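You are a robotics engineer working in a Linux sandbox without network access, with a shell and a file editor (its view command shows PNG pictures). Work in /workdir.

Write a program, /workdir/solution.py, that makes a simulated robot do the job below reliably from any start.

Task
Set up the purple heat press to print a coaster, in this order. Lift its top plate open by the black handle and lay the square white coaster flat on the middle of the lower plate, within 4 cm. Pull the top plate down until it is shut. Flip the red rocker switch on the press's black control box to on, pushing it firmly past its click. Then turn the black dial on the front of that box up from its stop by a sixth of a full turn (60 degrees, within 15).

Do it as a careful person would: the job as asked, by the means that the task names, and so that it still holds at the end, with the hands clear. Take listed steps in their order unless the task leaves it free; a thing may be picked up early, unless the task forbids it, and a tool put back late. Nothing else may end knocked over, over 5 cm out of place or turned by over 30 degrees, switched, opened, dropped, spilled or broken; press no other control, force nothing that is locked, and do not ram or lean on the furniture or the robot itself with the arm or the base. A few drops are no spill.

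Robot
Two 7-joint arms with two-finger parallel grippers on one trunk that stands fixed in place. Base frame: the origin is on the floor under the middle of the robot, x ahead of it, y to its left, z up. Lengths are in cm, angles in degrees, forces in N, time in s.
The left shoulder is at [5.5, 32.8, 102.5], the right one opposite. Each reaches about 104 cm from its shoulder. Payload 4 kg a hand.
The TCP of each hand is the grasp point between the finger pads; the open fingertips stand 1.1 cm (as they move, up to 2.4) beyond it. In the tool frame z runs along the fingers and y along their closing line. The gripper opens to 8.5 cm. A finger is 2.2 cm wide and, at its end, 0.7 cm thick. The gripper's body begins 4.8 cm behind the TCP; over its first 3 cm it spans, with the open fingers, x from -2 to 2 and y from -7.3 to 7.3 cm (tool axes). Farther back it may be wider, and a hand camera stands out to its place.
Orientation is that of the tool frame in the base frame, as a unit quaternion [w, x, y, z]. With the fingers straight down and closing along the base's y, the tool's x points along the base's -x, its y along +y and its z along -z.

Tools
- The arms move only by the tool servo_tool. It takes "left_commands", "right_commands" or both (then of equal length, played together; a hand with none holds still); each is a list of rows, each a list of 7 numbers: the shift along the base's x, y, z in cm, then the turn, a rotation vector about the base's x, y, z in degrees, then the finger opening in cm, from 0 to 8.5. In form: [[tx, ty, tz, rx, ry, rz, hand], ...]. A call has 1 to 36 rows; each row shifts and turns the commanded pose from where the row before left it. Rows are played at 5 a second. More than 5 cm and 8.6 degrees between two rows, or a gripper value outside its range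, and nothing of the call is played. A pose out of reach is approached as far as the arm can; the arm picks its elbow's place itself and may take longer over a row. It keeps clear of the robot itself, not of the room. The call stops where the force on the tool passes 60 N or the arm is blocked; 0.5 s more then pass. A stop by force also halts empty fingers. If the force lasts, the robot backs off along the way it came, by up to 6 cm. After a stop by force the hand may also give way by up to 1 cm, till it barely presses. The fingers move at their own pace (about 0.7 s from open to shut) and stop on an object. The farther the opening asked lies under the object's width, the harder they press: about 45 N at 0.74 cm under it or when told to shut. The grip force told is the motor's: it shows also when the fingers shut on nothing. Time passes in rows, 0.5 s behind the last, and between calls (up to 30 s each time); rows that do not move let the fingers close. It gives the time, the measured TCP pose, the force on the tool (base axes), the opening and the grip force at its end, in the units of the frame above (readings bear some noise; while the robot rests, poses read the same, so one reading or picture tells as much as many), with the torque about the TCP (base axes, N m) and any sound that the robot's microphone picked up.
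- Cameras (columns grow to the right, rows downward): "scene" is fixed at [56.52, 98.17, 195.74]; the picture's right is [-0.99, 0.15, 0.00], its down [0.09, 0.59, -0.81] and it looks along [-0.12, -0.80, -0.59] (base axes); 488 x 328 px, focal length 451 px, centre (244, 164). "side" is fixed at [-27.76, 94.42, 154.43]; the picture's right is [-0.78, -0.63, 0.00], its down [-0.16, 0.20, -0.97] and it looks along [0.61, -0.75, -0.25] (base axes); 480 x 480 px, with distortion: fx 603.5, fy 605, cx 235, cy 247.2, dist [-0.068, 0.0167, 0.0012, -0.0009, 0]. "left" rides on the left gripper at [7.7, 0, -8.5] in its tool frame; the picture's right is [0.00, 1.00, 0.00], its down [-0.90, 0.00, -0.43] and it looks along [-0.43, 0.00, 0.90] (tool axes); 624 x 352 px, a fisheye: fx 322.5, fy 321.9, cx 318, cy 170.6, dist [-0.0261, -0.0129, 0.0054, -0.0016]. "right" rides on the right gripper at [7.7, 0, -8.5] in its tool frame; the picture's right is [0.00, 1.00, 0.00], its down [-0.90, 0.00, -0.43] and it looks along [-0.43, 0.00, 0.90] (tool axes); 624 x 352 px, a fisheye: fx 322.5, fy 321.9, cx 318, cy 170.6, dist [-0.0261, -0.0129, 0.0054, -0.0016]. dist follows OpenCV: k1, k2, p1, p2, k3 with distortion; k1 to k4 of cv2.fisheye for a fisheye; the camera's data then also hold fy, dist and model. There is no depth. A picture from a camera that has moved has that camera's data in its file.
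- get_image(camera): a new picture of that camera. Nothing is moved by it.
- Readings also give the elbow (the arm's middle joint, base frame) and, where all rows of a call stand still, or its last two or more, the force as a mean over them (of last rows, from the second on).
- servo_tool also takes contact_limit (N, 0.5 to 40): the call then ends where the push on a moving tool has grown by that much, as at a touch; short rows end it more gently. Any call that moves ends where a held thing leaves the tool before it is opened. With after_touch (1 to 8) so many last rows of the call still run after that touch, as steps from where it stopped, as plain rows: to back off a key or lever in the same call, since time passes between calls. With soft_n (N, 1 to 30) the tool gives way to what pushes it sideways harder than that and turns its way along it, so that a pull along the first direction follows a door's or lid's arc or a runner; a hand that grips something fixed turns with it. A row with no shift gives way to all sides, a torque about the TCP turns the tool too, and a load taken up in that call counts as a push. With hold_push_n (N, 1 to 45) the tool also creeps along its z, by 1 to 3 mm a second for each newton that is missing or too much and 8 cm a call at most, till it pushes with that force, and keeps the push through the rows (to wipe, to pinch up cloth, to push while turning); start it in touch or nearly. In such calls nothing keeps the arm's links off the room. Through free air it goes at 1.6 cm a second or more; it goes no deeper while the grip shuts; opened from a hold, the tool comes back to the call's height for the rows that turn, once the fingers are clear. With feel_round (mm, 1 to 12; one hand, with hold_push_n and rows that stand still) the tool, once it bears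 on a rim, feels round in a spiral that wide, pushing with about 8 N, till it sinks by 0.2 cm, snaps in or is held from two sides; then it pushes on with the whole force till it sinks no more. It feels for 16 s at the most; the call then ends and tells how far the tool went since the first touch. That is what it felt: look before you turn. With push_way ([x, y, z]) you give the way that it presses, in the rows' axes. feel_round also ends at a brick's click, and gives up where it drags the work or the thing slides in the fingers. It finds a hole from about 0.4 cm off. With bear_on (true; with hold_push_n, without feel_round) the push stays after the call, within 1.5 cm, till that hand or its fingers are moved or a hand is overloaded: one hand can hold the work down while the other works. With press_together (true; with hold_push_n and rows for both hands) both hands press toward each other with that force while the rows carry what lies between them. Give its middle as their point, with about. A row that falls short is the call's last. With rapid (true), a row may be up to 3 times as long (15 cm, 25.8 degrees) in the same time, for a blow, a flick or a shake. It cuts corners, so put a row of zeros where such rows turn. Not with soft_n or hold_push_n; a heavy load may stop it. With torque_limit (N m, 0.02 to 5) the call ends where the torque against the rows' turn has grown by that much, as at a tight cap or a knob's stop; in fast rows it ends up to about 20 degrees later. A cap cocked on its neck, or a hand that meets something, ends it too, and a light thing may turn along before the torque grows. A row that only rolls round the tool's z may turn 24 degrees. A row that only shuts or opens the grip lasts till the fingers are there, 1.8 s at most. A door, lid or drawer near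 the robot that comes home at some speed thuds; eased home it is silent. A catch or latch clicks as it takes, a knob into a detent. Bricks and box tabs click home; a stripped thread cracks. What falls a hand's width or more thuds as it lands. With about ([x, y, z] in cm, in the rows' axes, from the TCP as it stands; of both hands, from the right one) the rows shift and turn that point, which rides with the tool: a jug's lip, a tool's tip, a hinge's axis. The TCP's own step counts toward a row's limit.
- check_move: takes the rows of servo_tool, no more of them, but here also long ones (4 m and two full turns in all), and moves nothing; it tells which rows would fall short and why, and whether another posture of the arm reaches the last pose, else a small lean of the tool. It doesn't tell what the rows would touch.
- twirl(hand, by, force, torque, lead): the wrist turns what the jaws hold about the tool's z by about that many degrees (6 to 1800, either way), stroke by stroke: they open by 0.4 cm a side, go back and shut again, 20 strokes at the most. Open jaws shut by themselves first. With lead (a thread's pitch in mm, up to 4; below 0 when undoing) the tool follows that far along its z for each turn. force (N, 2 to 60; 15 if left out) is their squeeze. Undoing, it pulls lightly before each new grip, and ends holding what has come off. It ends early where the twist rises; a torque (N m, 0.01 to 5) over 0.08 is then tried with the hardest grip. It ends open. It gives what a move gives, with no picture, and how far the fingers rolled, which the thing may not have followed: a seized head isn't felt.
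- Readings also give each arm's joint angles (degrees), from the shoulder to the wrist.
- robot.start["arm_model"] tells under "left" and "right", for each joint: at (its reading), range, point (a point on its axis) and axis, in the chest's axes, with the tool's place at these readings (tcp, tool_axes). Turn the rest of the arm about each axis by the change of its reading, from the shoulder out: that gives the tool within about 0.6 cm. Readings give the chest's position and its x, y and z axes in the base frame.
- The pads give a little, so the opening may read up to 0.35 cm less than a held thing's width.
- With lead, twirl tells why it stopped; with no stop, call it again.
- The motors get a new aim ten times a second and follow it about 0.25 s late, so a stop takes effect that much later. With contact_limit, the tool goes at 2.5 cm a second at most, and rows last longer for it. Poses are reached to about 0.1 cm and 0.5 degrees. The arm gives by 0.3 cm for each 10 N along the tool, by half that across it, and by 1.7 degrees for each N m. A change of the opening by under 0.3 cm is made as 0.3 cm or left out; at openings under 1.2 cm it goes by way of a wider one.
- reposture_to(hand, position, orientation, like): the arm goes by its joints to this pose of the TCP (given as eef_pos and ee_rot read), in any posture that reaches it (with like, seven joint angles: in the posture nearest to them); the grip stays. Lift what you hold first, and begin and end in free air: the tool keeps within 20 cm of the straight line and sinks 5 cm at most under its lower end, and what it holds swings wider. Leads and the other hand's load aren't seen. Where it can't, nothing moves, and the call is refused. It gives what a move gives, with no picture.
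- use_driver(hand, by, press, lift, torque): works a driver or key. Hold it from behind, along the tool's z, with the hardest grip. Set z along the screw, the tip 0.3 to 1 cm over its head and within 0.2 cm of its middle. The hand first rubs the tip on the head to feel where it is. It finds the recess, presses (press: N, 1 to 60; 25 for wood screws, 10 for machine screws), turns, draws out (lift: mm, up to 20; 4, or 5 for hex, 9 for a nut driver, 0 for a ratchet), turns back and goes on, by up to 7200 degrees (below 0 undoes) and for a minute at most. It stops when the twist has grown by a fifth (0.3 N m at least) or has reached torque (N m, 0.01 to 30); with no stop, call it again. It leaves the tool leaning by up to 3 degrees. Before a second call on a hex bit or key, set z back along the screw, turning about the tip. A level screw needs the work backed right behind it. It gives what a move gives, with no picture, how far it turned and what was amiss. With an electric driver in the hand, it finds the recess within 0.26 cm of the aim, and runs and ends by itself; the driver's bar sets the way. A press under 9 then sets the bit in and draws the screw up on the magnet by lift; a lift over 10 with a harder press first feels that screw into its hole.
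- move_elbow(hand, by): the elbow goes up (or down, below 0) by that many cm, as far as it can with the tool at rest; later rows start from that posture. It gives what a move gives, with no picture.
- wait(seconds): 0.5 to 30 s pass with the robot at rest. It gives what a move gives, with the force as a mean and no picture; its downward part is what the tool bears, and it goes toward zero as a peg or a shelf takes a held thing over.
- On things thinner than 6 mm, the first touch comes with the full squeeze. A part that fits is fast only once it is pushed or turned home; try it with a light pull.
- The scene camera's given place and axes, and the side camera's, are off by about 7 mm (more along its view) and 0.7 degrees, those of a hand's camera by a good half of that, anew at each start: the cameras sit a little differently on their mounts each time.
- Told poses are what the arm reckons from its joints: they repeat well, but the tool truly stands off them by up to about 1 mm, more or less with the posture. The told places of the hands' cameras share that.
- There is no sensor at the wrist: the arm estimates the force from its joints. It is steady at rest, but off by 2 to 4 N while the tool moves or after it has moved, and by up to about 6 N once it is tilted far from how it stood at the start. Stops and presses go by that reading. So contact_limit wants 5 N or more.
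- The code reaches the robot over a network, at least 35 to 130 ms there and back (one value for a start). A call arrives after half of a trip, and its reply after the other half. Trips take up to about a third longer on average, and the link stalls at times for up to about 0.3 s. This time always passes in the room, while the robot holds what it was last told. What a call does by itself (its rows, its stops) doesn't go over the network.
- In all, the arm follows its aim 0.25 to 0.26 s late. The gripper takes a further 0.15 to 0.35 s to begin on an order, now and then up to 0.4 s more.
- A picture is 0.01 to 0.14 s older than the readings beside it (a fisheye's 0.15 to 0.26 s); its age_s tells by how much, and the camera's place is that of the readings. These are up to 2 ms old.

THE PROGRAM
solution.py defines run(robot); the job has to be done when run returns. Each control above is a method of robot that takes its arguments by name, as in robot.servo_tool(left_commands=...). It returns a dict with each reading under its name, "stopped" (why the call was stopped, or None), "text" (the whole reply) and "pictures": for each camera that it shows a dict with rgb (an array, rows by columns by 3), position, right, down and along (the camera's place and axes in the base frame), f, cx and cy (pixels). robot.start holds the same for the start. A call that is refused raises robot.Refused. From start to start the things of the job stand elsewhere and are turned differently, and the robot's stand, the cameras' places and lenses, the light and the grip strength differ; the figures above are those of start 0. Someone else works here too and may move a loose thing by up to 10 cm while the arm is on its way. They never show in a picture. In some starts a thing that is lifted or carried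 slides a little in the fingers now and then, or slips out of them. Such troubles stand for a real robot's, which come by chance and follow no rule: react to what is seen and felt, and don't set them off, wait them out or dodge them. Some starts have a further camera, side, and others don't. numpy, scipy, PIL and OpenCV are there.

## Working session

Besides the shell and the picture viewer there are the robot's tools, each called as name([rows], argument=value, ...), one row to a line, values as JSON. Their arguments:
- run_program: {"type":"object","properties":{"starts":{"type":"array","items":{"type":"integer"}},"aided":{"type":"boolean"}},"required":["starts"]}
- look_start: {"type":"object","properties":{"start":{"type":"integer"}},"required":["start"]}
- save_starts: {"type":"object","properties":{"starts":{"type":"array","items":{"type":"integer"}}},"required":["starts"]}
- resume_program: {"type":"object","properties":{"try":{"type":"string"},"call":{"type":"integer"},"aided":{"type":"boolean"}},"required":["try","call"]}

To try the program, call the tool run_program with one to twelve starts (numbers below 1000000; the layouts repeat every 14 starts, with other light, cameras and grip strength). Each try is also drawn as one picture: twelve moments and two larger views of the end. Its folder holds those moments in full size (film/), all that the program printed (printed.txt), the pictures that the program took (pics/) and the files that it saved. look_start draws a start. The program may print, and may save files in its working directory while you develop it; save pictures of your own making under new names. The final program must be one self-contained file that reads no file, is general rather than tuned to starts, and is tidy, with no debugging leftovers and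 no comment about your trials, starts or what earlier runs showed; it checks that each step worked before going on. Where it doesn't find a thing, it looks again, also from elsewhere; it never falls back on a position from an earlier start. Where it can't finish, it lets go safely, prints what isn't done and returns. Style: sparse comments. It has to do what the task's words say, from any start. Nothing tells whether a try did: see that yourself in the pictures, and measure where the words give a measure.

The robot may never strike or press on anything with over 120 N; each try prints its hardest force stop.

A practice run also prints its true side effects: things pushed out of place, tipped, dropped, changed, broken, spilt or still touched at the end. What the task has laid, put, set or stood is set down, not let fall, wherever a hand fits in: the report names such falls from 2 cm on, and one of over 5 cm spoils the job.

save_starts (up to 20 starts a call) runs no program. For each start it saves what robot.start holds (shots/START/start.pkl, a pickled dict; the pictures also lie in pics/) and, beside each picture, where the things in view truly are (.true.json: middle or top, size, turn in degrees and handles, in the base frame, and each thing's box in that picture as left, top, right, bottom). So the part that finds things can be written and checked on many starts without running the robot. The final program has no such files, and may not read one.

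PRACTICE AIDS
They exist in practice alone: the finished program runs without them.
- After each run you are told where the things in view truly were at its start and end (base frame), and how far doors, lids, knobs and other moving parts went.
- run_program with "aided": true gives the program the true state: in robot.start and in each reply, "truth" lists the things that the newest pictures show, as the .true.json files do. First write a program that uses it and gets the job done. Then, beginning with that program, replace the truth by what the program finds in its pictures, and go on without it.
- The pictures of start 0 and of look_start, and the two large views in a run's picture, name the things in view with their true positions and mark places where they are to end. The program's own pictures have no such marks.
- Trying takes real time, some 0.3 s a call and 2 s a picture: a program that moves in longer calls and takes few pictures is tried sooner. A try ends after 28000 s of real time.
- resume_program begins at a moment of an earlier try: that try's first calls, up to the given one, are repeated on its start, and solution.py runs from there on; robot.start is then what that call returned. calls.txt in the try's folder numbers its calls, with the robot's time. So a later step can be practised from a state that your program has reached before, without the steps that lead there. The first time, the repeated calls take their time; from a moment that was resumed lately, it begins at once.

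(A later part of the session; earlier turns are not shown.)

```bash
cd /workdir; cat > tools_list.py <<'E'
import json,pickle,glob,sys
import numpy as np
for s in range(20):
    d=pickle.load(open(f'shots/{s}/start.pkl','rb'))
    th={}
    for f in glob.glob(f'shots/{s}/pics/*.true.json'):
        for t in json.load(open(f))['things']: th[t['name']]=t
    print('==',s,list(d['pictures']),'L',d['left_eef_pos'],'R',d['right_eef_pos'],'chest',d['chest position'], 'scene',d['pictures']['scene']['position'])
    for n,t in th.items():
        print('    ',n,{k:v for k,v in t.items() if k in('centre','handles','axis','pivot','yaw','size','now','shut_open')})
E
python3 tools_list.py
```

```text
== 0 ['scene', 'right', 'left', 'side'] L [37.41, 33.49, 112.91] R [37.38, -33.53, 112.95] chest [-0.01, 0.0, 102.47] scene [ 56.52  98.17 195.74]
     heat press top platen {'centre': [63.4, -10.0, 102.4], 'handles': [[52.0, -10.0, 111.5]], 'axis': [0.0, 1.0, 0.0], 'pivot': [80.0, -10.0, 102.5], 'now': -0.0, 'shut_open': [0.0, 50.0]}
     coaster blank {'centre': [41.6, -9.1, 90.2], 'size': [9.5, 9.5, 0.5], 'yaw': 172.0}
     heat press power switch {'centre': [53.7, 9.5, 93.8], 'handles': [[53.2, 9.5, 92.9]], 'axis': [0.0, -1.0, 0.0], 'pivot': [53.7, 9.5, 93.8], 'now': -7.0, 'shut_open': [-7.0, 7.0]}
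     heat press heat dial {'centre': [53.0, 15.2, 93.8], 'handles': [[52.4, 15.2, 93.8]], 'axis': [1.0, 0.0, 0.0], 'pivot': [54.0, 15.2, 93.8], 'now': -0.0, 'shut_open': [0.0, 120.0]}
     mug blank {'centre': [42.0, 30.6, 94.8], 'size': [11.3, 7.8, 9.5], 'yaw': -90.0}
     mug press jaw {'centre': [56.9, 51.3, 97.0], 'handles': [[54.9, 56.4, 97.5]], 'axis': [0.0, 0.0, -1.0], 'pivot': [63.0, 48.6, 90.0], 'now': 80.0, 'shut_open': [0.0, 80.0]}
     mug press heat dial {'centre': [56.0, 60.2, 93.8], 'handles': [[55.4, 60.2, 93.8]], 'axis': [1.0, 0.0, 0.0], 'pivot': [57.0, 60.2, 93.8], 'now': -0.0, 'shut_open': [0.0, 120.0]}
     press bench middle drawer {'centre': [51.8, 45.0, 75.3], 'handles': [[33.5, 45.0, 77.0]], 'axis': [-1.0, 0.0, 0.0], 'now': 0.0, 'shut_open': [0.0, 37.4]}
     press cloth {'centre': [44.0, 70.0, 90.3]}
== 1 ['scene', 'right', 'left', 'side'] L [37.37, 33.47, 112.93] R [37.34, -33.52, 112.97] chest [0.0, -0.0, 102.48] scene [ 46.55  67.64 178.72]
     heat press top platen {'centre': [68.4, -10.0, 102.4], 'handles': [[57.0, -10.0, 111.5]], 'axis': [0.0, 1.0, 0.0], 'pivot': [85.0, -10.0, 102.5], 'now': -0.0, 'shut_open': [0.0, 50.0]}
     coaster blank {'centre': [44.9, 9.8, 90.2], 'size': [9.5, 9.5, 0.5], 'yaw': 134.0}
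     heat press power switch {'centre': [58.7, 9.5, 93.8], 'handles': [[58.2, 9.5, 92.9]], 'axis': [0.0, -1.0, 0.0], 'pivot': [58.7, 9.5, 93.8], 'now': -7.0, 'shut_open': [-7.0, 7.0]}
     heat press heat dial {'centre': [58.0, 15.2, 93.8], 'handles': [[57.4, 15.2, 93.8]], 'axis': [1.0, 0.0, 0.0], 'pivot': [59.0, 15.2, 93.8], 'now': -0.0, 'shut_open': [0.0, 120.0]}
     mug blank {'centre': [47.0, 38.0, 94.8], 'size': [11.3, 7.8, 9.5], 'yaw': -90.0}
     mug press jaw {'centre': [61.9, 51.3, 97.0], 'handles': [[59.9, 56.4, 97.5]], 'axis': [0.0, 0.0, -1.0], 'pivot': [68.0, 48.6, 90.0], 'now': 80.0, 'shut_open': [0.0, 80.0]}
     mug press heat dial {'centre': [61.0, 60.2, 93.8], 'handles': [[60.4, 60.2, 93.8]], 'axis': [1.0, 0.0, 0.0], 'pivot': [62.0, 60.2, 93.8], 'now': -0.0, 'shut_open': [0.0, 120.0]}
     press bench middle drawer {'centre': [56.8, 45.0, 75.3], 'handles': [[38.5, 45.0, 77.0]], 'axis': [-1.0, 0.0, 0.0], 'now': 0.0, 'shut_open': [0.0, 37.4]}
     press cloth {'centre': [49.0, 70.0, 90.3]}
== 2 ['scene', 'right', 'left', 'side'] L [37.4, 33.52, 112.96] R [37.41, -33.48, 112.93] chest [-0.0, 0.01, 102.48] scene [ 32.24  46.36 191.99]
     heat press top platen {'centre': [78.4, -10.0, 102.4], 'handles': [[67.0, -10.0, 111.5]], 'axis': [0.0, 1.0, 0.0], 'pivot': [95.0, -10.0, 102.5], 'now': -0.0, 'shut_open': [0.0, 50.0]}
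     coaster blank {'centre': [56.1, 3.3, 90.2], 'size': [9.5, 9.5, 0.5], 'yaw': 55.0}
     heat press power switch {'centre': [68.7, 9.5, 93.8], 'handles': [[68.2, 9.5, 92.9]], 'axis': [0.0, -1.0, 0.0], 'pivot': [68.7, 9.5, 93.8], 'now': -7.0, 'shut_open': [-7.0, 7.0]}
     heat press heat dial {'centre': [68.0, 15.2, 93.8], 'handles': [[67.4, 15.2, 93.8]], 'axis': [1.0, 0.0, 0.0], 'pivot': [69.0, 15.2, 93.8], 'now': -0.0, 'shut_open': [0.0, 120.0]}
     mug blank {'centre': [57.0, 36.7, 94.8], 'size': [11.3, 7.8, 9.5], 'yaw': -90.0}
     mug press jaw {'centre': [71.9, 51.3, 97.0], 'handles': [[69.9, 56.4, 97.5]], 'axis': [0.0, 0.0, -1.0], 'pivot': [78.0, 48.6, 90.0], 'now': 80.0, 'shut_open': [0.0, 80.0]}
== 3 ['scene', 'right', 'left', 'side'] L [37.42, 33.58, 112.96] R [37.37, -33.55, 112.93] chest [-0.0, -0.02, 102.48] scene [ 37.68  50.97 191.32]
     heat press top platen {'centre': [73.4, -5.0, 102.4], 'handles': [[62.0, -5.0, 111.5]], 'axis': [0.0, 1.0, 0.0], 'pivot': [90.0, -5.0, 102.5], 'now': -0.0, 'shut_open': [0.0, 50.0]}
     coaster blank {'centre': [49.6, -24.1, 90.2], 'size': [9.5, 9.5, 0.5], 'yaw': 162.0}
     heat press power switch {'centre': [63.7, 14.5, 93.8], 'handles': [[63.2, 14.5, 92.9]], 'axis': [0.0, -1.0, 0.0], 'pivot': [63.7, 14.5, 93.8], 'now': -7.0, 'shut_open': [-7.0, 7.0]}
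     heat press heat dial {'centre': [63.0, 20.2, 93.8], 'handles': [[62.4, 20.2, 93.8]], 'axis': [1.0, 0.0, 0.0], 'pivot': [64.0, 20.2, 93.8], 'now': -0.0, 'shut_open': [0.0, 120.0]}
     mug blank {'centre': [52.0, 21.2, 94.8], 'size': [11.3, 7.8, 9.5], 'yaw': -90.0}
     mug press jaw {'centre': [66.9, 56.3, 97.0], 'handles': [[64.9, 61.4, 97.5]], 'axis': [0.0, 0.0, -1.0], 'pivot': [73.0, 53.6, 90.0], 'now': 80.0, 'shut_open': [0.0, 80.0]}
== 4 ['scene', 'right', 'left', 'side'] L [37.37, 33.51, 112.92] R [37.38, -33.56, 112.93] chest [-0.0, -0.01, 102.46] scene [ 45.01  61.66 181.68]
     heat press top platen {'centre': [63.4, -5.0, 102.4], 'handles': [[52.0, -5.0, 111.5]], 'axis': [0.0, 1.0, 0.0], 'pivot': [80.0, -5.0, 102.5], 'now': -0.0, 'shut_open': [0.0, 50.0]}
     coaster blank {'centre': [40.8, -6.9, 90.2], 'size': [9.5, 9.5, 0.5], 'yaw': 48.0}
     heat press power switch {'centre': [53.7, 14.5, 93.8], 'handles': [[53.2, 14.5, 92.9]], 'axis': [0.0, -1.0, 0.0], 'pivot': [53.7, 14.5, 93.8], 'now': -7.0, 'shut_open': [-7.0, 7.0]}
     heat press heat dial {'centre': [53.0, 20.2, 93.8], 'handles': [[52.4, 20.2, 93.8]], 'axis': [1.0, 0.0, 0.0], 'pivot': [54.0, 20.2, 93.8], 'now': -0.0, 'shut_open': [0.0, 120.0]}
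     mug blank {'centre': [42.0, 21.8, 94.8], 'size': [11.3, 7.8, 9.5], 'yaw': -90.0}
     mug press jaw {'centre': [56.9, 56.3, 97.0], 'handles': [[54.9, 61.4, 97.5]], 'axis': [0.0, 0.0, -1.0], 'pivot': [63.0, 53.6, 90.0], 'now': 80.0, 'shut_open': [0.0, 80.0]}
     mug press heat dial {'centre': [56.0, 65.2, 93.8], 'handles': [[55.4, 65.2, 93.8]], 'axis': [1.0, 0.0, 0.0], 'pivot': [57.0, 65.2, 93.8], 'now': -0.0, 'shut_open': [0.0, 120.0]}
     press bench middle drawer {'centre': [51.8, 50.0, 75.3], 'handles': [[33.5, 50.0, 77.0]], 'axis': [-1.0, 0.0, 0.0], 'now': 0.0, 'shut_open': [0.0, 37.4]}
== 5 ['scene', 'right', 'left', 'side'] L [37.41, 33.52, 112.97] R [37.36, -33.53, 112.93] chest [0.01, 0.0, 102.47] scene [ 51.39  77.05 170.38]
     heat press top platen {'centre': [63.4, -15.0, 102.4], 'handles': [[52.0, -15.0, 111.5]], 'axis': [0.0, 1.0, 0.0], 'pivot': [80.0, -15.0, 102.5], 'now': -0.0, 'shut_open': [0.0, 50.0]}
     coaster blank {'centre': [39.5, -11.8, 90.2], 'size': [9.5, 9.5, 0.5], 'yaw': 109.0}
     heat press power switch {'centre': [53.7, 4.5, 93.8], 'handles': [[53.2, 4.5, 92.9]], 'axis': [0.0, -1.0, 0.0], 'pivot': [53.7, 4.5, 93.8], 'now': -7.0, 'shut_open': [-7.0, 7.0]}
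     heat press heat dial {'centre': [53.0, 10.2, 93.8], 'handles': [[52.4, 10.2, 93.8]], 'axis': [1.0, 0.0, 0.0], 'pivot': [54.0, 10.2, 93.8], 'now': -0.0, 'shut_open': [0.0, 120.0]}
     mug blank {'centre': [42.0, 13.9, 94.8], 'size': [11.3, 7.8, 9.5], 'yaw': -90.0}
     mug press jaw {'centre': [56.9, 46.3, 97.0], 'handles': [[54.9, 51.4, 97.5]], 'axis': [0.0, 0.0, -1.0], 'pivot': [63.0, 43.6, 90.0], 'now': 80.0, 'shut_open': [0.0, 80.0]}
     mug press heat dial {'centre': [56.0, 55.2, 93.8], 'handles': [[55.4, 55.2, 93.8]], 'axis': [1.0, 0.0, 0.0], 'pivot': [57.0, 55.2, 93.8], 'now': -0.0, 'shut_open': [0.0, 120.0]}
     press cloth {'centre': [44.0, 65.0, 90.3]}
     press bench middle drawer {'centre': [51.8, 40.0, 75.3], 'handles': [[33.5, 40.0, 77.0]], 'axis': [-1.0, 0.0, 0.0], 'now': 0.0, 'shut_open': [0.0, 37.4]}
== 6 ['scene', 'right', 'left', 'side'] L [37.4, 33.48, 112.98] R [37.37, -33.48, 112.92] chest [-0.01, 0.01, 102.48] scene [ 49.86  83.2  210.34]
     heat press top platen {'centre': [68.4, 0.0, 102.4], 'handles': [[57.0, 0.0, 111.5]], 'axis': [0.0, 1.0, 0.0], 'pivot': [85.0, 0.0, 102.5], 'now': -0.0, 'shut_open': [0.0, 50.0]}
     coaster blank {'centre': [45.8, -23.3, 90.2], 'size': [9.5, 9.5, 0.5], 'yaw': 89.0}
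     heat press power switch {'centre': [58.7, 19.5, 93.8], 'handles': [[58.2, 19.5, 92.9]], 'axis': [0.0, -1.0, 0.0], 'pivot': [58.7, 19.5, 93.8], 'now': -7.0, 'shut_open': [-7.0, 7.0]}
     heat press heat dial {'centre': [58.0, 25.2, 93.8], 'handles': [[57.4, 25.2, 93.8]], 'axis': [1.0, 0.0, 0.0], 'pivot': [59.0, 25.2, 93.8], 'now': -0.0, 'shut_open': [0.0, 120.0]}
     mug blank {'centre': [47.0, 29.9, 94.8], 'size': [11.3, 7.8, 9.5], 'yaw': -90.0}
     mug press jaw {'centre': [61.9, 61.3, 97.0], 'handles': [[59.9, 66.4, 97.5]], 'axis': [0.0, 0.0, -1.0], 'pivot': [68.0, 58.6, 90.0], 'now': 80.0, 'shut_open': [0.0, 80.0]}
     mug press power switch {'centre': [61.7, 64.5, 93.8], 'handles': [[61.2, 64.5, 92.9]], 'axis': [0.0, -1.0, 0.0], 'pivot': [61.7, 64.5, 93.8], 'now': -7.0, 'shut_open': [-7.0, 7.0]}
== 7 ['scene', 'right', 'left', 'side'] L [37.42, 33.52, 112.96] R [37.38, -33.52, 112.92] chest [0.0, -0.01, 102.48] scene [ 57.54  60.17 180.53]
     heat press top platen {'centre': [58.4, -5.0, 102.4], 'handles': [[47.0, -5.0, 111.5]], 'axis': [0.0, 1.0, 0.0], 'pivot': [75.0, -5.0, 102.5], 'now': -0.0, 'shut_open': [0.0, 50.0]}
     coaster blank {'centre': [35.0, -12.4, 90.2], 'size': [9.5, 9.5, 0.5], 'yaw': -83.0}
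     heat press power switch {'centre': [48.7, 14.5, 93.8], 'handles': [[48.2, 14.5, 92.9]], 'axis': [0.0, -1.0, 0.0], 'pivot': [48.7, 14.5, 93.8], 'now': -7.0, 'shut_open': [-7.0, 7.0]}
     heat press heat dial {'centre': [48.0, 20.2, 93.8], 'handles': [[47.4, 20.2, 93.8]], 'axis': [1.0, 0.0, 0.0], 'pivot': [49.0, 20.2, 93.8], 'now': -0.0, 'shut_open': [0.0, 120.0]}
     mug blank {'centre': [37.0, 13.6, 94.8], 'size': [11.3, 7.8, 9.5], 'yaw': -90.0}
     mug press jaw {'centre': [51.9, 56.3, 97.0], 'handles': [[49.9, 61.4, 97.5]], 'axis': [0.0, 0.0, -1.0], 'pivot': [58.0, 53.6, 90.0], 'now': 80.0, 'shut_open': [0.0, 80.0]}
     mug press heat dial {'centre': [51.0, 65.2, 93.8], 'handles': [[50.4, 65.2, 93.8]], 'axis': [1.0, 0.0, 0.0], 'pivot': [52.0, 65.2, 93.8], 'now': -0.0, 'shut_open': [0.0, 120.0]}
     press bench middle drawer {'centre': [46.8, 50.0, 75.3], 'handles': [[28.5, 50.0, 77.0]], 'axis': [-1.0, 0.0, 0.0], 'now': 0.0, 'shut_open': [0.0, 37.4]}
== 8 ['scene', 'right', 'left', 'side'] L [37.37, 33.58, 112.94] R [37.33, -33.53, 112.93] chest [0.01, -0.02, 102.49] scene [ 55.28  64.43 180.39]
     heat press top platen {'centre': [58.4, -10.0, 102.4], 'handles': [[47.0, -10.0, 111.5]], 'axis': [0.0, 1.0, 0.0], 'pivot': [75.0, -10.0, 102.5], 'now': -0.0, 'shut_open': [0.0, 50.0]}
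     coaster blank {'centre': [37.2, 12.4, 90.2], 'size': [9.5, 9.5, 0.5], 'yaw': 140.0}
     heat press power switch {'centre': [48.7, 9.5, 93.8], 'handles': [[48.2, 9.5, 92.9]], 'axis': [0.0, -1.0, 0.0], 'pivot': [48.7, 9.5, 93.8], 'now': -7.0, 'shut_open': [-7.0, 7.0]}
     heat press heat dial {'centre': [48.0, 15.2, 93.8], 'handles': [[47.4, 15.2, 93.8]], 'axis': [1.0, 0.0, 0.0], 'pivot': [49.0, 15.2, 93.8], 'now': -0.0, 'shut_open': [0.0, 120.0]}
     mug blank {'centre': [37.0, 36.5, 94.8], 'size': [11.3, 7.8, 9.5], 'yaw': -90.0}
     mug press jaw {'centre': [51.9, 51.3, 97.0], 'handles': [[49.9, 56.4, 97.5]], 'axis': [0.0, 0.0, -1.0], 'pivot': [58.0, 48.6, 90.0], 'now': 80.0, 'shut_open': [0.0, 80.0]}
     mug press heat dial {'centre': [51.0, 60.2, 93.8], 'handles': [[50.4, 60.2, 93.8]], 'axis': [1.0, 0.0, 0.0], 'pivot': [52.0, 60.2, 93.8], 'now': -0.0, 'shut_open': [0.0, 120.0]}
     press bench middle drawer {'centre': [46.8, 45.0, 75.3], 'handles': [[28.5, 45.0, 77.0]], 'axis': [-1.0, 0.0, 0.0], 'now': 0.0, 'shut_open': [0.0, 37.4]}
     press cloth {'centre': [39.0, 70.0, 90.3]}
== 9 ['scene', 'right', 'left', 'side'] L [37.46, 33.5, 112.95] R [37.37, -33.5, 112.93] chest [0.01, -0.0, 102.48] scene [ 47.    54.89 191.16]
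     heat press top platen {'centre': [68.4, -10.0, 102.4], 'handles': [[57.0, -10.0, 111.5]], 'axis': [0.0, 1.0, 0.0], 'pivot': [85.0, -10.0, 102.5], 'now': -0.0, 'shut_open': [0.0, 50.0]}
     coaster blank {'centre': [45.0, -16.0, 90.2], 'size': [9.5, 9.5, 0.5], 'yaw': 65.0}
     heat press power switch {'centre': [58.7, 9.5, 93.8], 'handles': [[58.2, 9.5, 92.9]], 'axis': [0.0, -1.0, 0.0], 'pivot': [58.7, 9.5, 93.8], 'now': -7.0, 'shut_open': [-7.0, 7.0]}
     heat press heat dial {'centre': [58.0, 15.2, 93.8], 'handles': [[57.4, 15.2, 93.8]], 'axis': [1.0, 0.0, 0.0], 'pivot': [59.0, 15.2, 93.8], 'now': -0.0, 'shut_open': [0.0, 120.0]}
     mug blank {'centre': [47.0, 15.1, 94.8], 'size': [11.3, 7.8, 9.5], 'yaw': -90.0}
     mug press jaw {'centre': [61.9, 51.3, 97.0], 'handles': [[59.9, 56.4, 97.5]], 'axis': [0.0, 0.0, -1.0], 'pivot': [68.0, 48.6, 90.0], 'now': 80.0, 'shut_open': [0.0, 80.0]}
     mug press power switch {'centre': [61.7, 54.5, 93.8], 'handles': [[61.2, 54.5, 92.9]], 'axis': [0.0, -1.0, 0.0], 'pivot': [61.7, 54.5, 93.8], 'now': -7.0, 'shut_open': [-7.0, 7.0]}
     mug press heat dial {'centre': [61.0, 60.2, 93.8], 'handles': [[60.4, 60.2, 93.8]], 'axis': [1.0, 0.0, 0.0], 'pivot': [62.0, 60.2, 93.8], 'now': -0.0, 'shut_open': [0.0, 120.0]}
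     press bench middle drawer {'centre': [56.8, 45.0, 75.3], 'handles': [[38.5, 45.0, 77.0]], 'axis': [-1.0, 0.0, 0.0], 'now': 0.0, 'shut_open': [0.0, 37.4]}
     press cloth {'centre': [49.0, 70.0, 90.3]}
== 10 ['scene', 'right', 'left', 'side'] L [37.4, 33.47, 112.95] R [37.43, -33.54, 112.93] chest [0.01, 0.01, 102.49] scene [ 61.62  58.18 190.13]
     heat press top platen {'centre': [63.4, -15.0, 102.4], 'handles': [[52.0, -15.0, 111.5]], 'axis': [0.0, 1.0, 0.0], 'pivot': [80.0, -15.0, 102.5], 'now': -0.0, 'shut_open': [0.0, 50.0]}
     coaster blank {'centre': [43.1, -27.8, 90.2], 'size': [9.5, 9.5, 0.5], 'yaw': -174.0}
     heat press power switch {'centre': [53.7, 4.5, 93.8], 'handles': [[53.2, 4.5, 92.9]], 'axis': [0.0, -1.0, 0.0], 'pivot': [53.7, 4.5, 93.8], 'now': -7.0, 'shut_open': [-7.0, 7.0]}
     heat press heat dial {'centre': [53.0, 10.2, 93.8], 'handles': [[52.4, 10.2, 93.8]], 'axis': [1.0, 0.0, 0.0], 'pivot': [54.0, 10.2, 93.8], 'now': -0.0, 'shut_open': [0.0, 120.0]}
     mug press jaw {'centre': [56.9, 46.3, 97.0], 'handles': [[54.9, 51.4, 97.5]], 'axis': [0.0, 0.0, -1.0], 'pivot': [63.0, 43.6, 90.0], 'now': 80.0, 'shut_open': [0.0, 80.0]}
     mug press heat dial {'centre': [56.0, 55.2, 93.8], 'handles': [[55.4, 55.2, 93.8]], 'axis': [1.0, 0.0, 0.0], 'pivot': [57.0, 55.2, 93.8], 'now': -0.0, 'shut_open': [0.0, 120.0]}
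     mug blank {'centre': [42.0, 1.6, 94.8], 'size': [11.3, 7.8, 9.5], 'yaw': -90.0}
     press cloth {'centre': [44.0, 65.0, 90.3]}
     press bench middle drawer {'centre': [51.8, 40.0, 75.3], 'handles': [[33.5, 40.0, 77.0]], 'axis': [-1.0, 0.0, 0.0], 'now': 0.0, 'shut_open': [0.0, 37.4]}
== 11 ['scene', 'right', 'left', 'side'] L [37.37, 33.59, 112.93] R [37.34, -33.52, 112.93] chest [0.02, 0.0, 102.5] scene [ -3.54  56.82 174.04]
     heat press top platen {'centre': [58.4, -10.0, 102.4], 'handles': [[47.0, -10.0, 111.5]], 'axis': [0.0, 1.0, 0.0], 'pivot': [75.0, -10.0, 102.5], 'now': -0.0, 'shut_open': [0.0, 50.0]}
     coaster blank {'centre': [36.2, -3.7, 90.2], 'size': [9.5, 9.5, 0.5], 'yaw': 126.0}
     heat press power switch {'centre': [48.7, 9.5, 93.8], 'handles': [[48.2, 9.5, 92.9]], 'axis': [0.0, -1.0, 0.0], 'pivot': [48.7, 9.5, 93.8], 'now': -7.0, 'shut_open': [-7.0, 7.0]}
     heat press heat dial {'centre': [48.0, 15.2, 93.8], 'handles': [[47.4, 15.2, 93.8]], 'axis': [1.0, 0.0, 0.0], 'pivot': [49.0, 15.2, 93.8], 'now': -0.0, 'shut_open': [0.0, 120.0]}
     mug blank {'centre': [37.0, 42.1, 94.8], 'size': [11.3, 7.8, 9.5], 'yaw': -90.0}
     mug press jaw {'centre': [51.9, 51.3, 97.0], 'handles': [[49.9, 56.4, 97.5]], 'axis': [0.0, 0.0, -1.0], 'pivot': [58.0, 48.6, 90.0], 'now': 80.0, 'shut_open': [0.0, 80.0]}
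     mug press heat dial {'centre': [51.0, 60.2, 93.8], 'handles': [[50.4, 60.2, 93.8]], 'axis': [1.0, 0.0, 0.0], 'pivot': [52.0, 60.2, 93.8], 'now': -0.0, 'shut_open': [0.0, 120.0]}
     press bench middle drawer {'centre': [46.8, 45.0, 75.3], 'handles': [[28.5, 45.0, 77.0]], 'axis': [-1.0, 0.0, 0.0], 'now': 0.0, 'shut_open': [0.0, 37.4]}
     press cloth {'centre': [39.0, 70.0, 90.3]}
== 12 ['scene', 'right', 'left', 'side'] L [37.37, 33.55, 112.95] R [37.33, -33.51, 112.9] chest [-0.01, -0.0, 102.47] scene [ -0.43  51.53 181.48]
     heat press top platen {'centre': [58.4, -10.0, 102.4], 'handles': [[47.0, -10.0, 111.5]], 'axis': [0.0, 1.0, 0.0], 'pivot': [75.0, -10.0, 102.5], 'now': -0.0, 'shut_open': [0.0, 50.0]}
     coaster blank {'centre': [34.8, -15.9, 90.2], 'size': [9.5, 9.5, 0.5], 'yaw': 173.0}
     heat press power switch {'centre': [48.7, 9.5, 93.8], 'handles': [[48.2, 9.5, 92.9]], 'axis': [0.0, -1.0, 0.0], 'pivot': [48.7, 9.5, 93.8], 'now': -7.0, 'shut_open': [-7.0, 7.0]}
     heat press heat dial {'centre': [48.0, 15.2, 93.8], 'handles': [[47.4, 15.2, 93.8]], 'axis': [1.0, 0.0, 0.0], 'pivot': [49.0, 15.2, 93.8], 'now': -0.0, 'shut_open': [0.0, 120.0]}
     mug blank {'centre': [37.0, 37.0, 94.8], 'size': [11.3, 7.8, 9.5], 'yaw': -90.0}
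     mug press jaw {'centre': [51.9, 51.3, 97.0], 'handles': [[49.9, 56.4, 97.5]], 'axis': [0.0, 0.0, -1.0], 'pivot': [58.0, 48.6, 90.0], 'now': 80.0, 'shut_open': [0.0, 80.0]}
     mug press heat dial {'centre': [51.0, 60.2, 93.8], 'handles': [[50.4, 60.2, 93.8]], 'axis': [1.0, 0.0, 0.0], 'pivot': [52.0, 60.2, 93.8], 'now': -0.0, 'shut_open': [0.0, 120.0]}
     press bench middle drawer {'centre': [46.8, 45.0, 75.3], 'handles': [[28.5, 45.0, 77.0]], 'axis': [-1.0, 0.0, 0.0], 'now': 0.0, 'shut_open': [0.0, 37.4]}
     press cloth {'centre': [39.0, 70.0, 90.3]}
== 13 ['scene', 'right', 'left', 'side'] L [37.35, 33.53, 112.95] R [37.39, -33.52, 112.93] chest [-0.02, 0.01, 102.48] scene [ 60.77  69.22 174.5 ]
     heat press top platen {'centre': [63.4, -10.0, 102.4], 'handles': [[52.0, -10.0, 111.5]], 'axis': [0.0, 1.0, 0.0], 'pivot': [80.0, -10.0, 102.5], 'now': -0.0, 'shut_open': [0.0, 50.0]}
     coaster blank {'centre': [41.9, -12.7, 90.2], 'size': [9.5, 9.5, 0.5], 'yaw': 85.0}
     heat press power switch {'centre': [53.7, 9.5, 93.8], 'handles': [[53.2, 9.5, 92.9]], 'axis': [0.0, -1.0, 0.0], 'pivot': [53.7, 9.5, 93.8], 'now': -7.0, 'shut_open': [-7.0, 7.0]}
     heat press heat dial {'centre': [53.0, 15.2, 93.8], 'handles': [[52.4, 15.2, 93.8]], 'axis': [1.0, 0.0, 0.0], 'pivot': [54.0, 15.2, 93.8], 'now': -0.0, 'shut_open': [0.0, 120.0]}
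     mug blank {'centre': [42.0, 27.7, 94.8], 'size': [11.3, 7.8, 9.5], 'yaw': -90.0}
     mug press jaw {'centre': [56.9, 51.3, 97.0], 'handles': [[54.9, 56.4, 97.5]], 'axis': [0.0, 0.0, -1.0], 'pivot': [63.0, 48.6, 90.0], 'now': 80.0, 'shut_open': [0.0, 80.0]}
     mug press power switch {'centre': [56.7, 54.5, 93.8], 'handles': [[56.2, 54.5, 92.9]], 'axis': [0.0, -1.0, 0.0], 'pivot': [56.7, 54.5, 93.8], 'now': -7.0, 'shut_open': [-7.0, 7.0]}
     mug press heat dial {'centre': [56.0, 60.2, 93.8], 'handles': [[55.4, 60.2, 93.8]], 'axis': [1.0, 0.0, 0.0], 'pivot': [57.0, 60.2, 93.8], 'now': -0.0, 'shut_open': [0.0, 120.0]}
     press bench middle drawer {'centre': [51.8, 45.0, 75.3], 'handles': [[33.5, 45.0, 77.0]], 'axis': [-1.0, 0.0, 0.0], 'now': 0.0, 'shut_open': [0.0, 37.4]}
     press cloth {'centre': [44.0, 70.0, 90.3]}
== 14 ['scene', 'right', 'left', 'side'] L [37.42, 33.48, 112.98] R [37.38, -33.55, 112.94] chest [0.01, 0.0, 102.48] scene [ 58.24  75.37 218.68]
     heat press top platen {'centre': [63.4, -10.0, 102.4], 'handles': [[52.0, -10.0, 111.5]], 'axis': [0.0, 1.0, 0.0], 'pivot': [80.0, -10.0, 102.5], 'now': -0.0, 'shut_open': [0.0, 50.0]}
     coaster blank {'centre': [41.6, -9.1, 90.2], 'size': [9.5, 9.5, 0.5], 'yaw': 172.0}
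     heat press power switch {'centre': [53.7, 9.5, 93.8], 'handles': [[53.2, 9.5, 92.9]], 'axis': [0.0, -1.0, 0.0], 'pivot': [53.7, 9.5, 93.8], 'now': -7.0, 'shut_open': [-7.0, 7.0]}
     heat press heat dial {'centre': [53.0, 15.2, 93.8], 'handles': [[52.4, 15.2, 93.8]], 'axis': [1.0, 0.0, 0.0], 'pivot': [54.0, 15.2, 93.8], 'now': -0.0, 'shut_open': [0.0, 120.0]}
     mug blank {'centre': [42.0, 30.6, 94.8], 'size': [11.3, 7.8, 9.5], 'yaw': -90.0}
     mug press jaw {'centre': [56.9, 51.3, 97.0], 'handles': [[54.9, 56.4, 97.5]], 'axis': [0.0, 0.0, -1.0], 'pivot': [63.0, 48.6, 90.0], 'now': 80.0, 'shut_open': [0.0, 80.0]}
     mug press heat dial {'centre': [56.0, 60.2, 93.8], 'handles': [[55.4, 60.2, 93.8]], 'axis': [1.0, 0.0, 0.0], 'pivot': [57.0, 60.2, 93.8], 'now': -0.0, 'shut_open': [0.0, 120.0]}
     press bench middle drawer {'centre': [51.8, 45.0, 75.3], 'handles': [[33.5, 45.0, 77.0]], 'axis': [-1.0, 0.0, 0.0], 'now': 0.0, 'shut_open': [0.0, 37.4]}
     press cloth {'centre': [44.0, 70.0, 90.3]}
== 15 ['scene', 'right', 'left', 'side'] L [37.4, 33.51, 112.95] R [37.38, -33.51, 112.94] chest [-0.01, -0.02, 102.49] scene [ 53.27  69.19 176.81]
     heat press top platen {'centre': [68.4, -10.0, 102.4], 'handles': [[57.0, -10.0, 111.5]], 'axis': [0.0, 1.0, 0.0], 'pivot': [85.0, -10.0, 102.5], 'now': -0.0, 'shut_open': [0.0, 50.0]}
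     coaster blank {'centre': [44.9, 9.8, 90.2], 'size': [9.5, 9.5, 0.5], 'yaw': 134.0}
     heat press power switch {'centre': [58.7, 9.5, 93.8], 'handles': [[58.2, 9.5, 92.9]], 'axis': [0.0, -1.0, 0.0], 'pivot': [58.7, 9.5, 93.8], 'now': -7.0, 'shut_open': [-7.0, 7.0]}
     heat press heat dial {'centre': [58.0, 15.2, 93.8], 'handles': [[57.4, 15.2, 93.8]], 'axis': [1.0, 0.0, 0.0], 'pivot': [59.0, 15.2, 93.8], 'now': -0.0, 'shut_open': [0.0, 120.0]}
     mug blank {'centre': [47.0, 38.0, 94.8], 'size': [11.3, 7.8, 9.5], 'yaw': -90.0}
     mug press jaw {'centre': [61.9, 51.3, 97.0], 'handles': [[59.9, 56.4, 97.5]], 'axis': [0.0, 0.0, -1.0], 'pivot': [68.0, 48.6, 90.0], 'now': 80.0, 'shut_open': [0.0, 80.0]}
     mug press power switch {'centre': [61.7, 54.5, 93.8], 'handles': [[61.2, 54.5, 92.9]], 'axis': [0.0, -1.0, 0.0], 'pivot': [61.7, 54.5, 93.8], 'now': -7.0, 'shut_open': [-7.0, 7.0]}
     mug press heat dial {'centre': [61.0, 60.2, 93.8], 'handles': [[60.4, 60.2, 93.8]], 'axis': [1.0, 0.0, 0.0], 'pivot': [62.0, 60.2, 93.8], 'now': -0.0, 'shut_open': [0.0, 120.0]}
     press bench middle drawer {'centre': [56.8, 45.0, 75.3], 'handles': [[38.5, 45.0, 77.0]], 'axis': [-1.0, 0.0, 0.0], 'now': 0.0, 'shut_open': [0.0, 37.4]}
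     press cloth {'centre': [49.0, 70.0, 90.3]}
== 16 ['scene', 'right', 'left', 'side'] L [37.31, 33.57, 112.97] R [37.37, -33.56, 112.92] chest [0.02, -0.01, 102.49] scene [ 64.46  68.43 177.68]
     heat press top platen {'centre': [78.4, -10.0, 102.4], 'handles': [[67.0, -10.0, 111.5]], 'axis': [0.0, 1.0, 0.0], 'pivot': [95.0, -10.0, 102.5], 'now': -0.0, 'shut_open': [0.0, 50.0]}
     coaster blank {'centre': [56.1, 3.3, 90.2], 'size': [9.5, 9.5, 0.5], 'yaw': 55.0}
     heat press power switch {'centre': [68.7, 9.5, 93.8], 'handles': [[68.2, 9.5, 92.9]], 'axis': [0.0, -1.0, 0.0], 'pivot': [68.7, 9.5, 93.8], 'now': -7.0, 'shut_open': [-7.0, 7.0]}
     heat press heat dial {'centre': [68.0, 15.2, 93.8], 'handles': [[67.4, 15.2, 93.8]], 'axis': [1.0, 0.0, 0.0], 'pivot': [69.0, 15.2, 93.8], 'now': -0.0, 'shut_open': [0.0, 120.0]}
     mug blank {'centre': [57.0, 36.7, 94.8], 'size': [11.3, 7.8, 9.5], 'yaw': -90.0}
     mug press jaw {'centre': [71.9, 51.3, 97.0], 'handles': [[69.9, 56.4, 97.5]], 'axis': [0.0, 0.0, -1.0], 'pivot': [78.0, 48.6, 90.0], 'now': 80.0, 'shut_open': [0.0, 80.0]}
     mug press power switch {'centre': [71.7, 54.5, 93.8], 'handles': [[71.2, 54.5, 92.9]], 'axis': [0.0, -1.0, 0.0], 'pivot': [71.7, 54.5, 93.8], 'now': -7.0, 'shut_open': [-7.0, 7.0]}
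== 17 ['scene', 'right', 'left', 'side'] L [37.44, 33.54, 112.98] R [37.38, -33.53, 112.96] chest [-0.02, -0.01, 102.47] scene [ 47.69  78.49 216.05]
     heat press top platen {'centre': [73.4, -5.0, 102.4], 'handles': [[62.0, -5.0, 111.5]], 'axis': [0.0, 1.0, 0.0], 'pivot': [90.0, -5.0, 102.5], 'now': -0.0, 'shut_open': [0.0, 50.0]}
     coaster blank {'centre': [49.6, -24.1, 90.2], 'size': [9.5, 9.5, 0.5], 'yaw': 162.0}
     heat press power switch {'centre': [63.7, 14.5, 93.8], 'handles': [[63.2, 14.5, 92.9]], 'axis': [0.0, -1.0, 0.0], 'pivot': [63.7, 14.5, 93.8], 'now': -7.0, 'shut_open': [-7.0, 7.0]}
     heat press heat dial {'centre': [63.0, 20.2, 93.8], 'handles': [[62.4, 20.2, 93.8]], 'axis': [1.0, 0.0, 0.0], 'pivot': [64.0, 20.2, 93.8], 'now': -0.0, 'shut_open': [0.0, 120.0]}
     mug blank {'centre': [52.0, 21.2, 94.8], 'size': [11.3, 7.8, 9.5], 'yaw': -90.0}
     mug press jaw {'centre': [66.9, 56.3, 97.0], 'handles': [[64.9, 61.4, 97.5]], 'axis': [0.0, 0.0, -1.0], 'pivot': [73.0, 53.6, 90.0], 'now': 80.0, 'shut_open': [0.0, 80.0]}
== 18 ['scene', 'right', 'left', 'side'] L [37.33, 33.47, 112.87] R [37.39, -33.5, 112.94] chest [-0.01, -0.02, 102.5] scene [ 37.41 125.73 221.98]
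     heat press top platen {'centre': [63.4, -5.0, 102.4], 'handles': [[52.0, -5.0, 111.5]], 'axis': [0.0, 1.0, 0.0], 'pivot': [80.0, -5.0, 102.5], 'now': -0.0, 'shut_open': [0.0, 50.0]}
     coaster blank {'centre': [40.8, -6.9, 90.2], 'size': [9.5, 9.5, 0.5], 'yaw': 48.0}
     heat press power switch {'centre': [53.7, 14.5, 93.8], 'handles': [[53.2, 14.5, 92.9]], 'axis': [0.0, -1.0, 0.0], 'pivot': [53.7, 14.5, 93.8], 'now': -7.0, 'shut_open': [-7.0, 7.0]}
     heat press heat dial {'centre': [53.0, 20.2, 93.8], 'handles': [[52.4, 20.2, 93.8]], 'axis': [1.0, 0.0, 0.0], 'pivot': [54.0, 20.2, 93.8], 'now': -0.0, 'shut_open': [0.0, 120.0]}
     mug blank {'centre': [42.0, 21.8, 94.8], 'size': [11.3, 7.8, 9.5], 'yaw': -90.0}
     mug press jaw {'centre': [56.9, 56.3, 97.0], 'handles': [[54.9, 61.4, 97.5]], 'axis': [0.0, 0.0, -1.0], 'pivot': [63.0, 53.6, 90.0], 'now': 80.0, 'shut_open': [0.0, 80.0]}
     mug press heat dial {'centre': [56.0, 65.2, 93.8], 'handles': [[55.4, 65.2, 93.8]], 'axis': [1.0, 0.0, 0.0], 'pivot': [57.0, 65.2, 93.8], 'now': -0.0, 'shut_open': [0.0, 120.0]}
     press bench middle drawer {'centre': [51.8, 50.0, 75.3], 'handles': [[33.5, 50.0, 77.0]], 'axis': [-1.0, 0.0, 0.0], 'now': 0.0, 'shut_open': [0.0, 37.4]}
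== 19 ['scene', 'right', 'left', 'side'] L [37.37, 33.57, 112.95] R [37.35, -33.51, 112.96] chest [0.01, 0.0, 102.49] scene [ 55.69  74.63 223.18]
     heat press top platen {'centre': [63.4, -15.0, 102.4], 'handles': [[52.0, -15.0, 111.5]], 'axis': [0.0, 1.0, 0.0], 'pivot': [80.0, -15.0, 102.5], 'now': -0.0, 'shut_open': [0.0, 50.0]}
     coaster blank {'centre': [39.5, -11.8, 90.2], 'size': [9.5, 9.5, 0.5], 'yaw': 109.0}
     heat press power switch {'centre': [53.7, 4.5, 93.8], 'handles': [[53.2, 4.5, 92.9]], 'axis': [0.0, -1.0, 0.0], 'pivot': [53.7, 4.5, 93.8], 'now': -7.0, 'shut_open': [-7.0, 7.0]}
     heat press heat dial {'centre': [53.0, 10.2, 93.8], 'handles': [[52.4, 10.2, 93.8]], 'axis': [1.0, 0.0, 0.0], 'pivot': [54.0, 10.2, 93.8], 'now': -0.0, 'shut_open': [0.0, 120.0]}
     mug blank {'centre': [42.0, 13.9, 94.8], 'size': [11.3, 7.8, 9.5], 'yaw': -90.0}
     mug press jaw {'centre': [56.9, 46.3, 97.0], 'handles': [[54.9, 51.4, 97.5]], 'axis': [0.0, 0.0, -1.0], 'pivot': [63.0, 43.6, 90.0], 'now': 80.0, 'shut_open': [0.0, 80.0]}
     press cloth {'centre': [44.0, 65.0, 90.3]}
     press bench middle drawer {'centre': [51.8, 40.0, 75.3], 'handles': [[33.5, 40.0, 77.0]], 'axis': [-1.0, 0.0, 0.0], 'now': 0.0, 'shut_open': [0.0, 37.4]}
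```

```bash
cd /workdir; mkdir -p view; python3 -c "
import pickle,cv2,numpy as np
for name,cam,n in (('scene','scene',4),('right','right',3),('left','left',3)):
    ims=[]
    for s in range(16 if n==4 else 15):
        d=pickle.load(open(f'shots/{s}/start.pkl','rb'))
        im=d['pictures'][cam]['rgb'][:,:,::-1].copy()
        im=cv2.resize(im,(488,328) if cam=='scene' else (624,352))
        cv2.putText(im,str(s),(5,20),0,0.7,(0,255,255),2)
        ims.append(im)
    cv2.imwrite(f'view/all_{name}.png',np.vstack([np.hstack(ims[i:i+n]) for i in range(0,len(ims),n)]))
"
```

```text
(no output)
```

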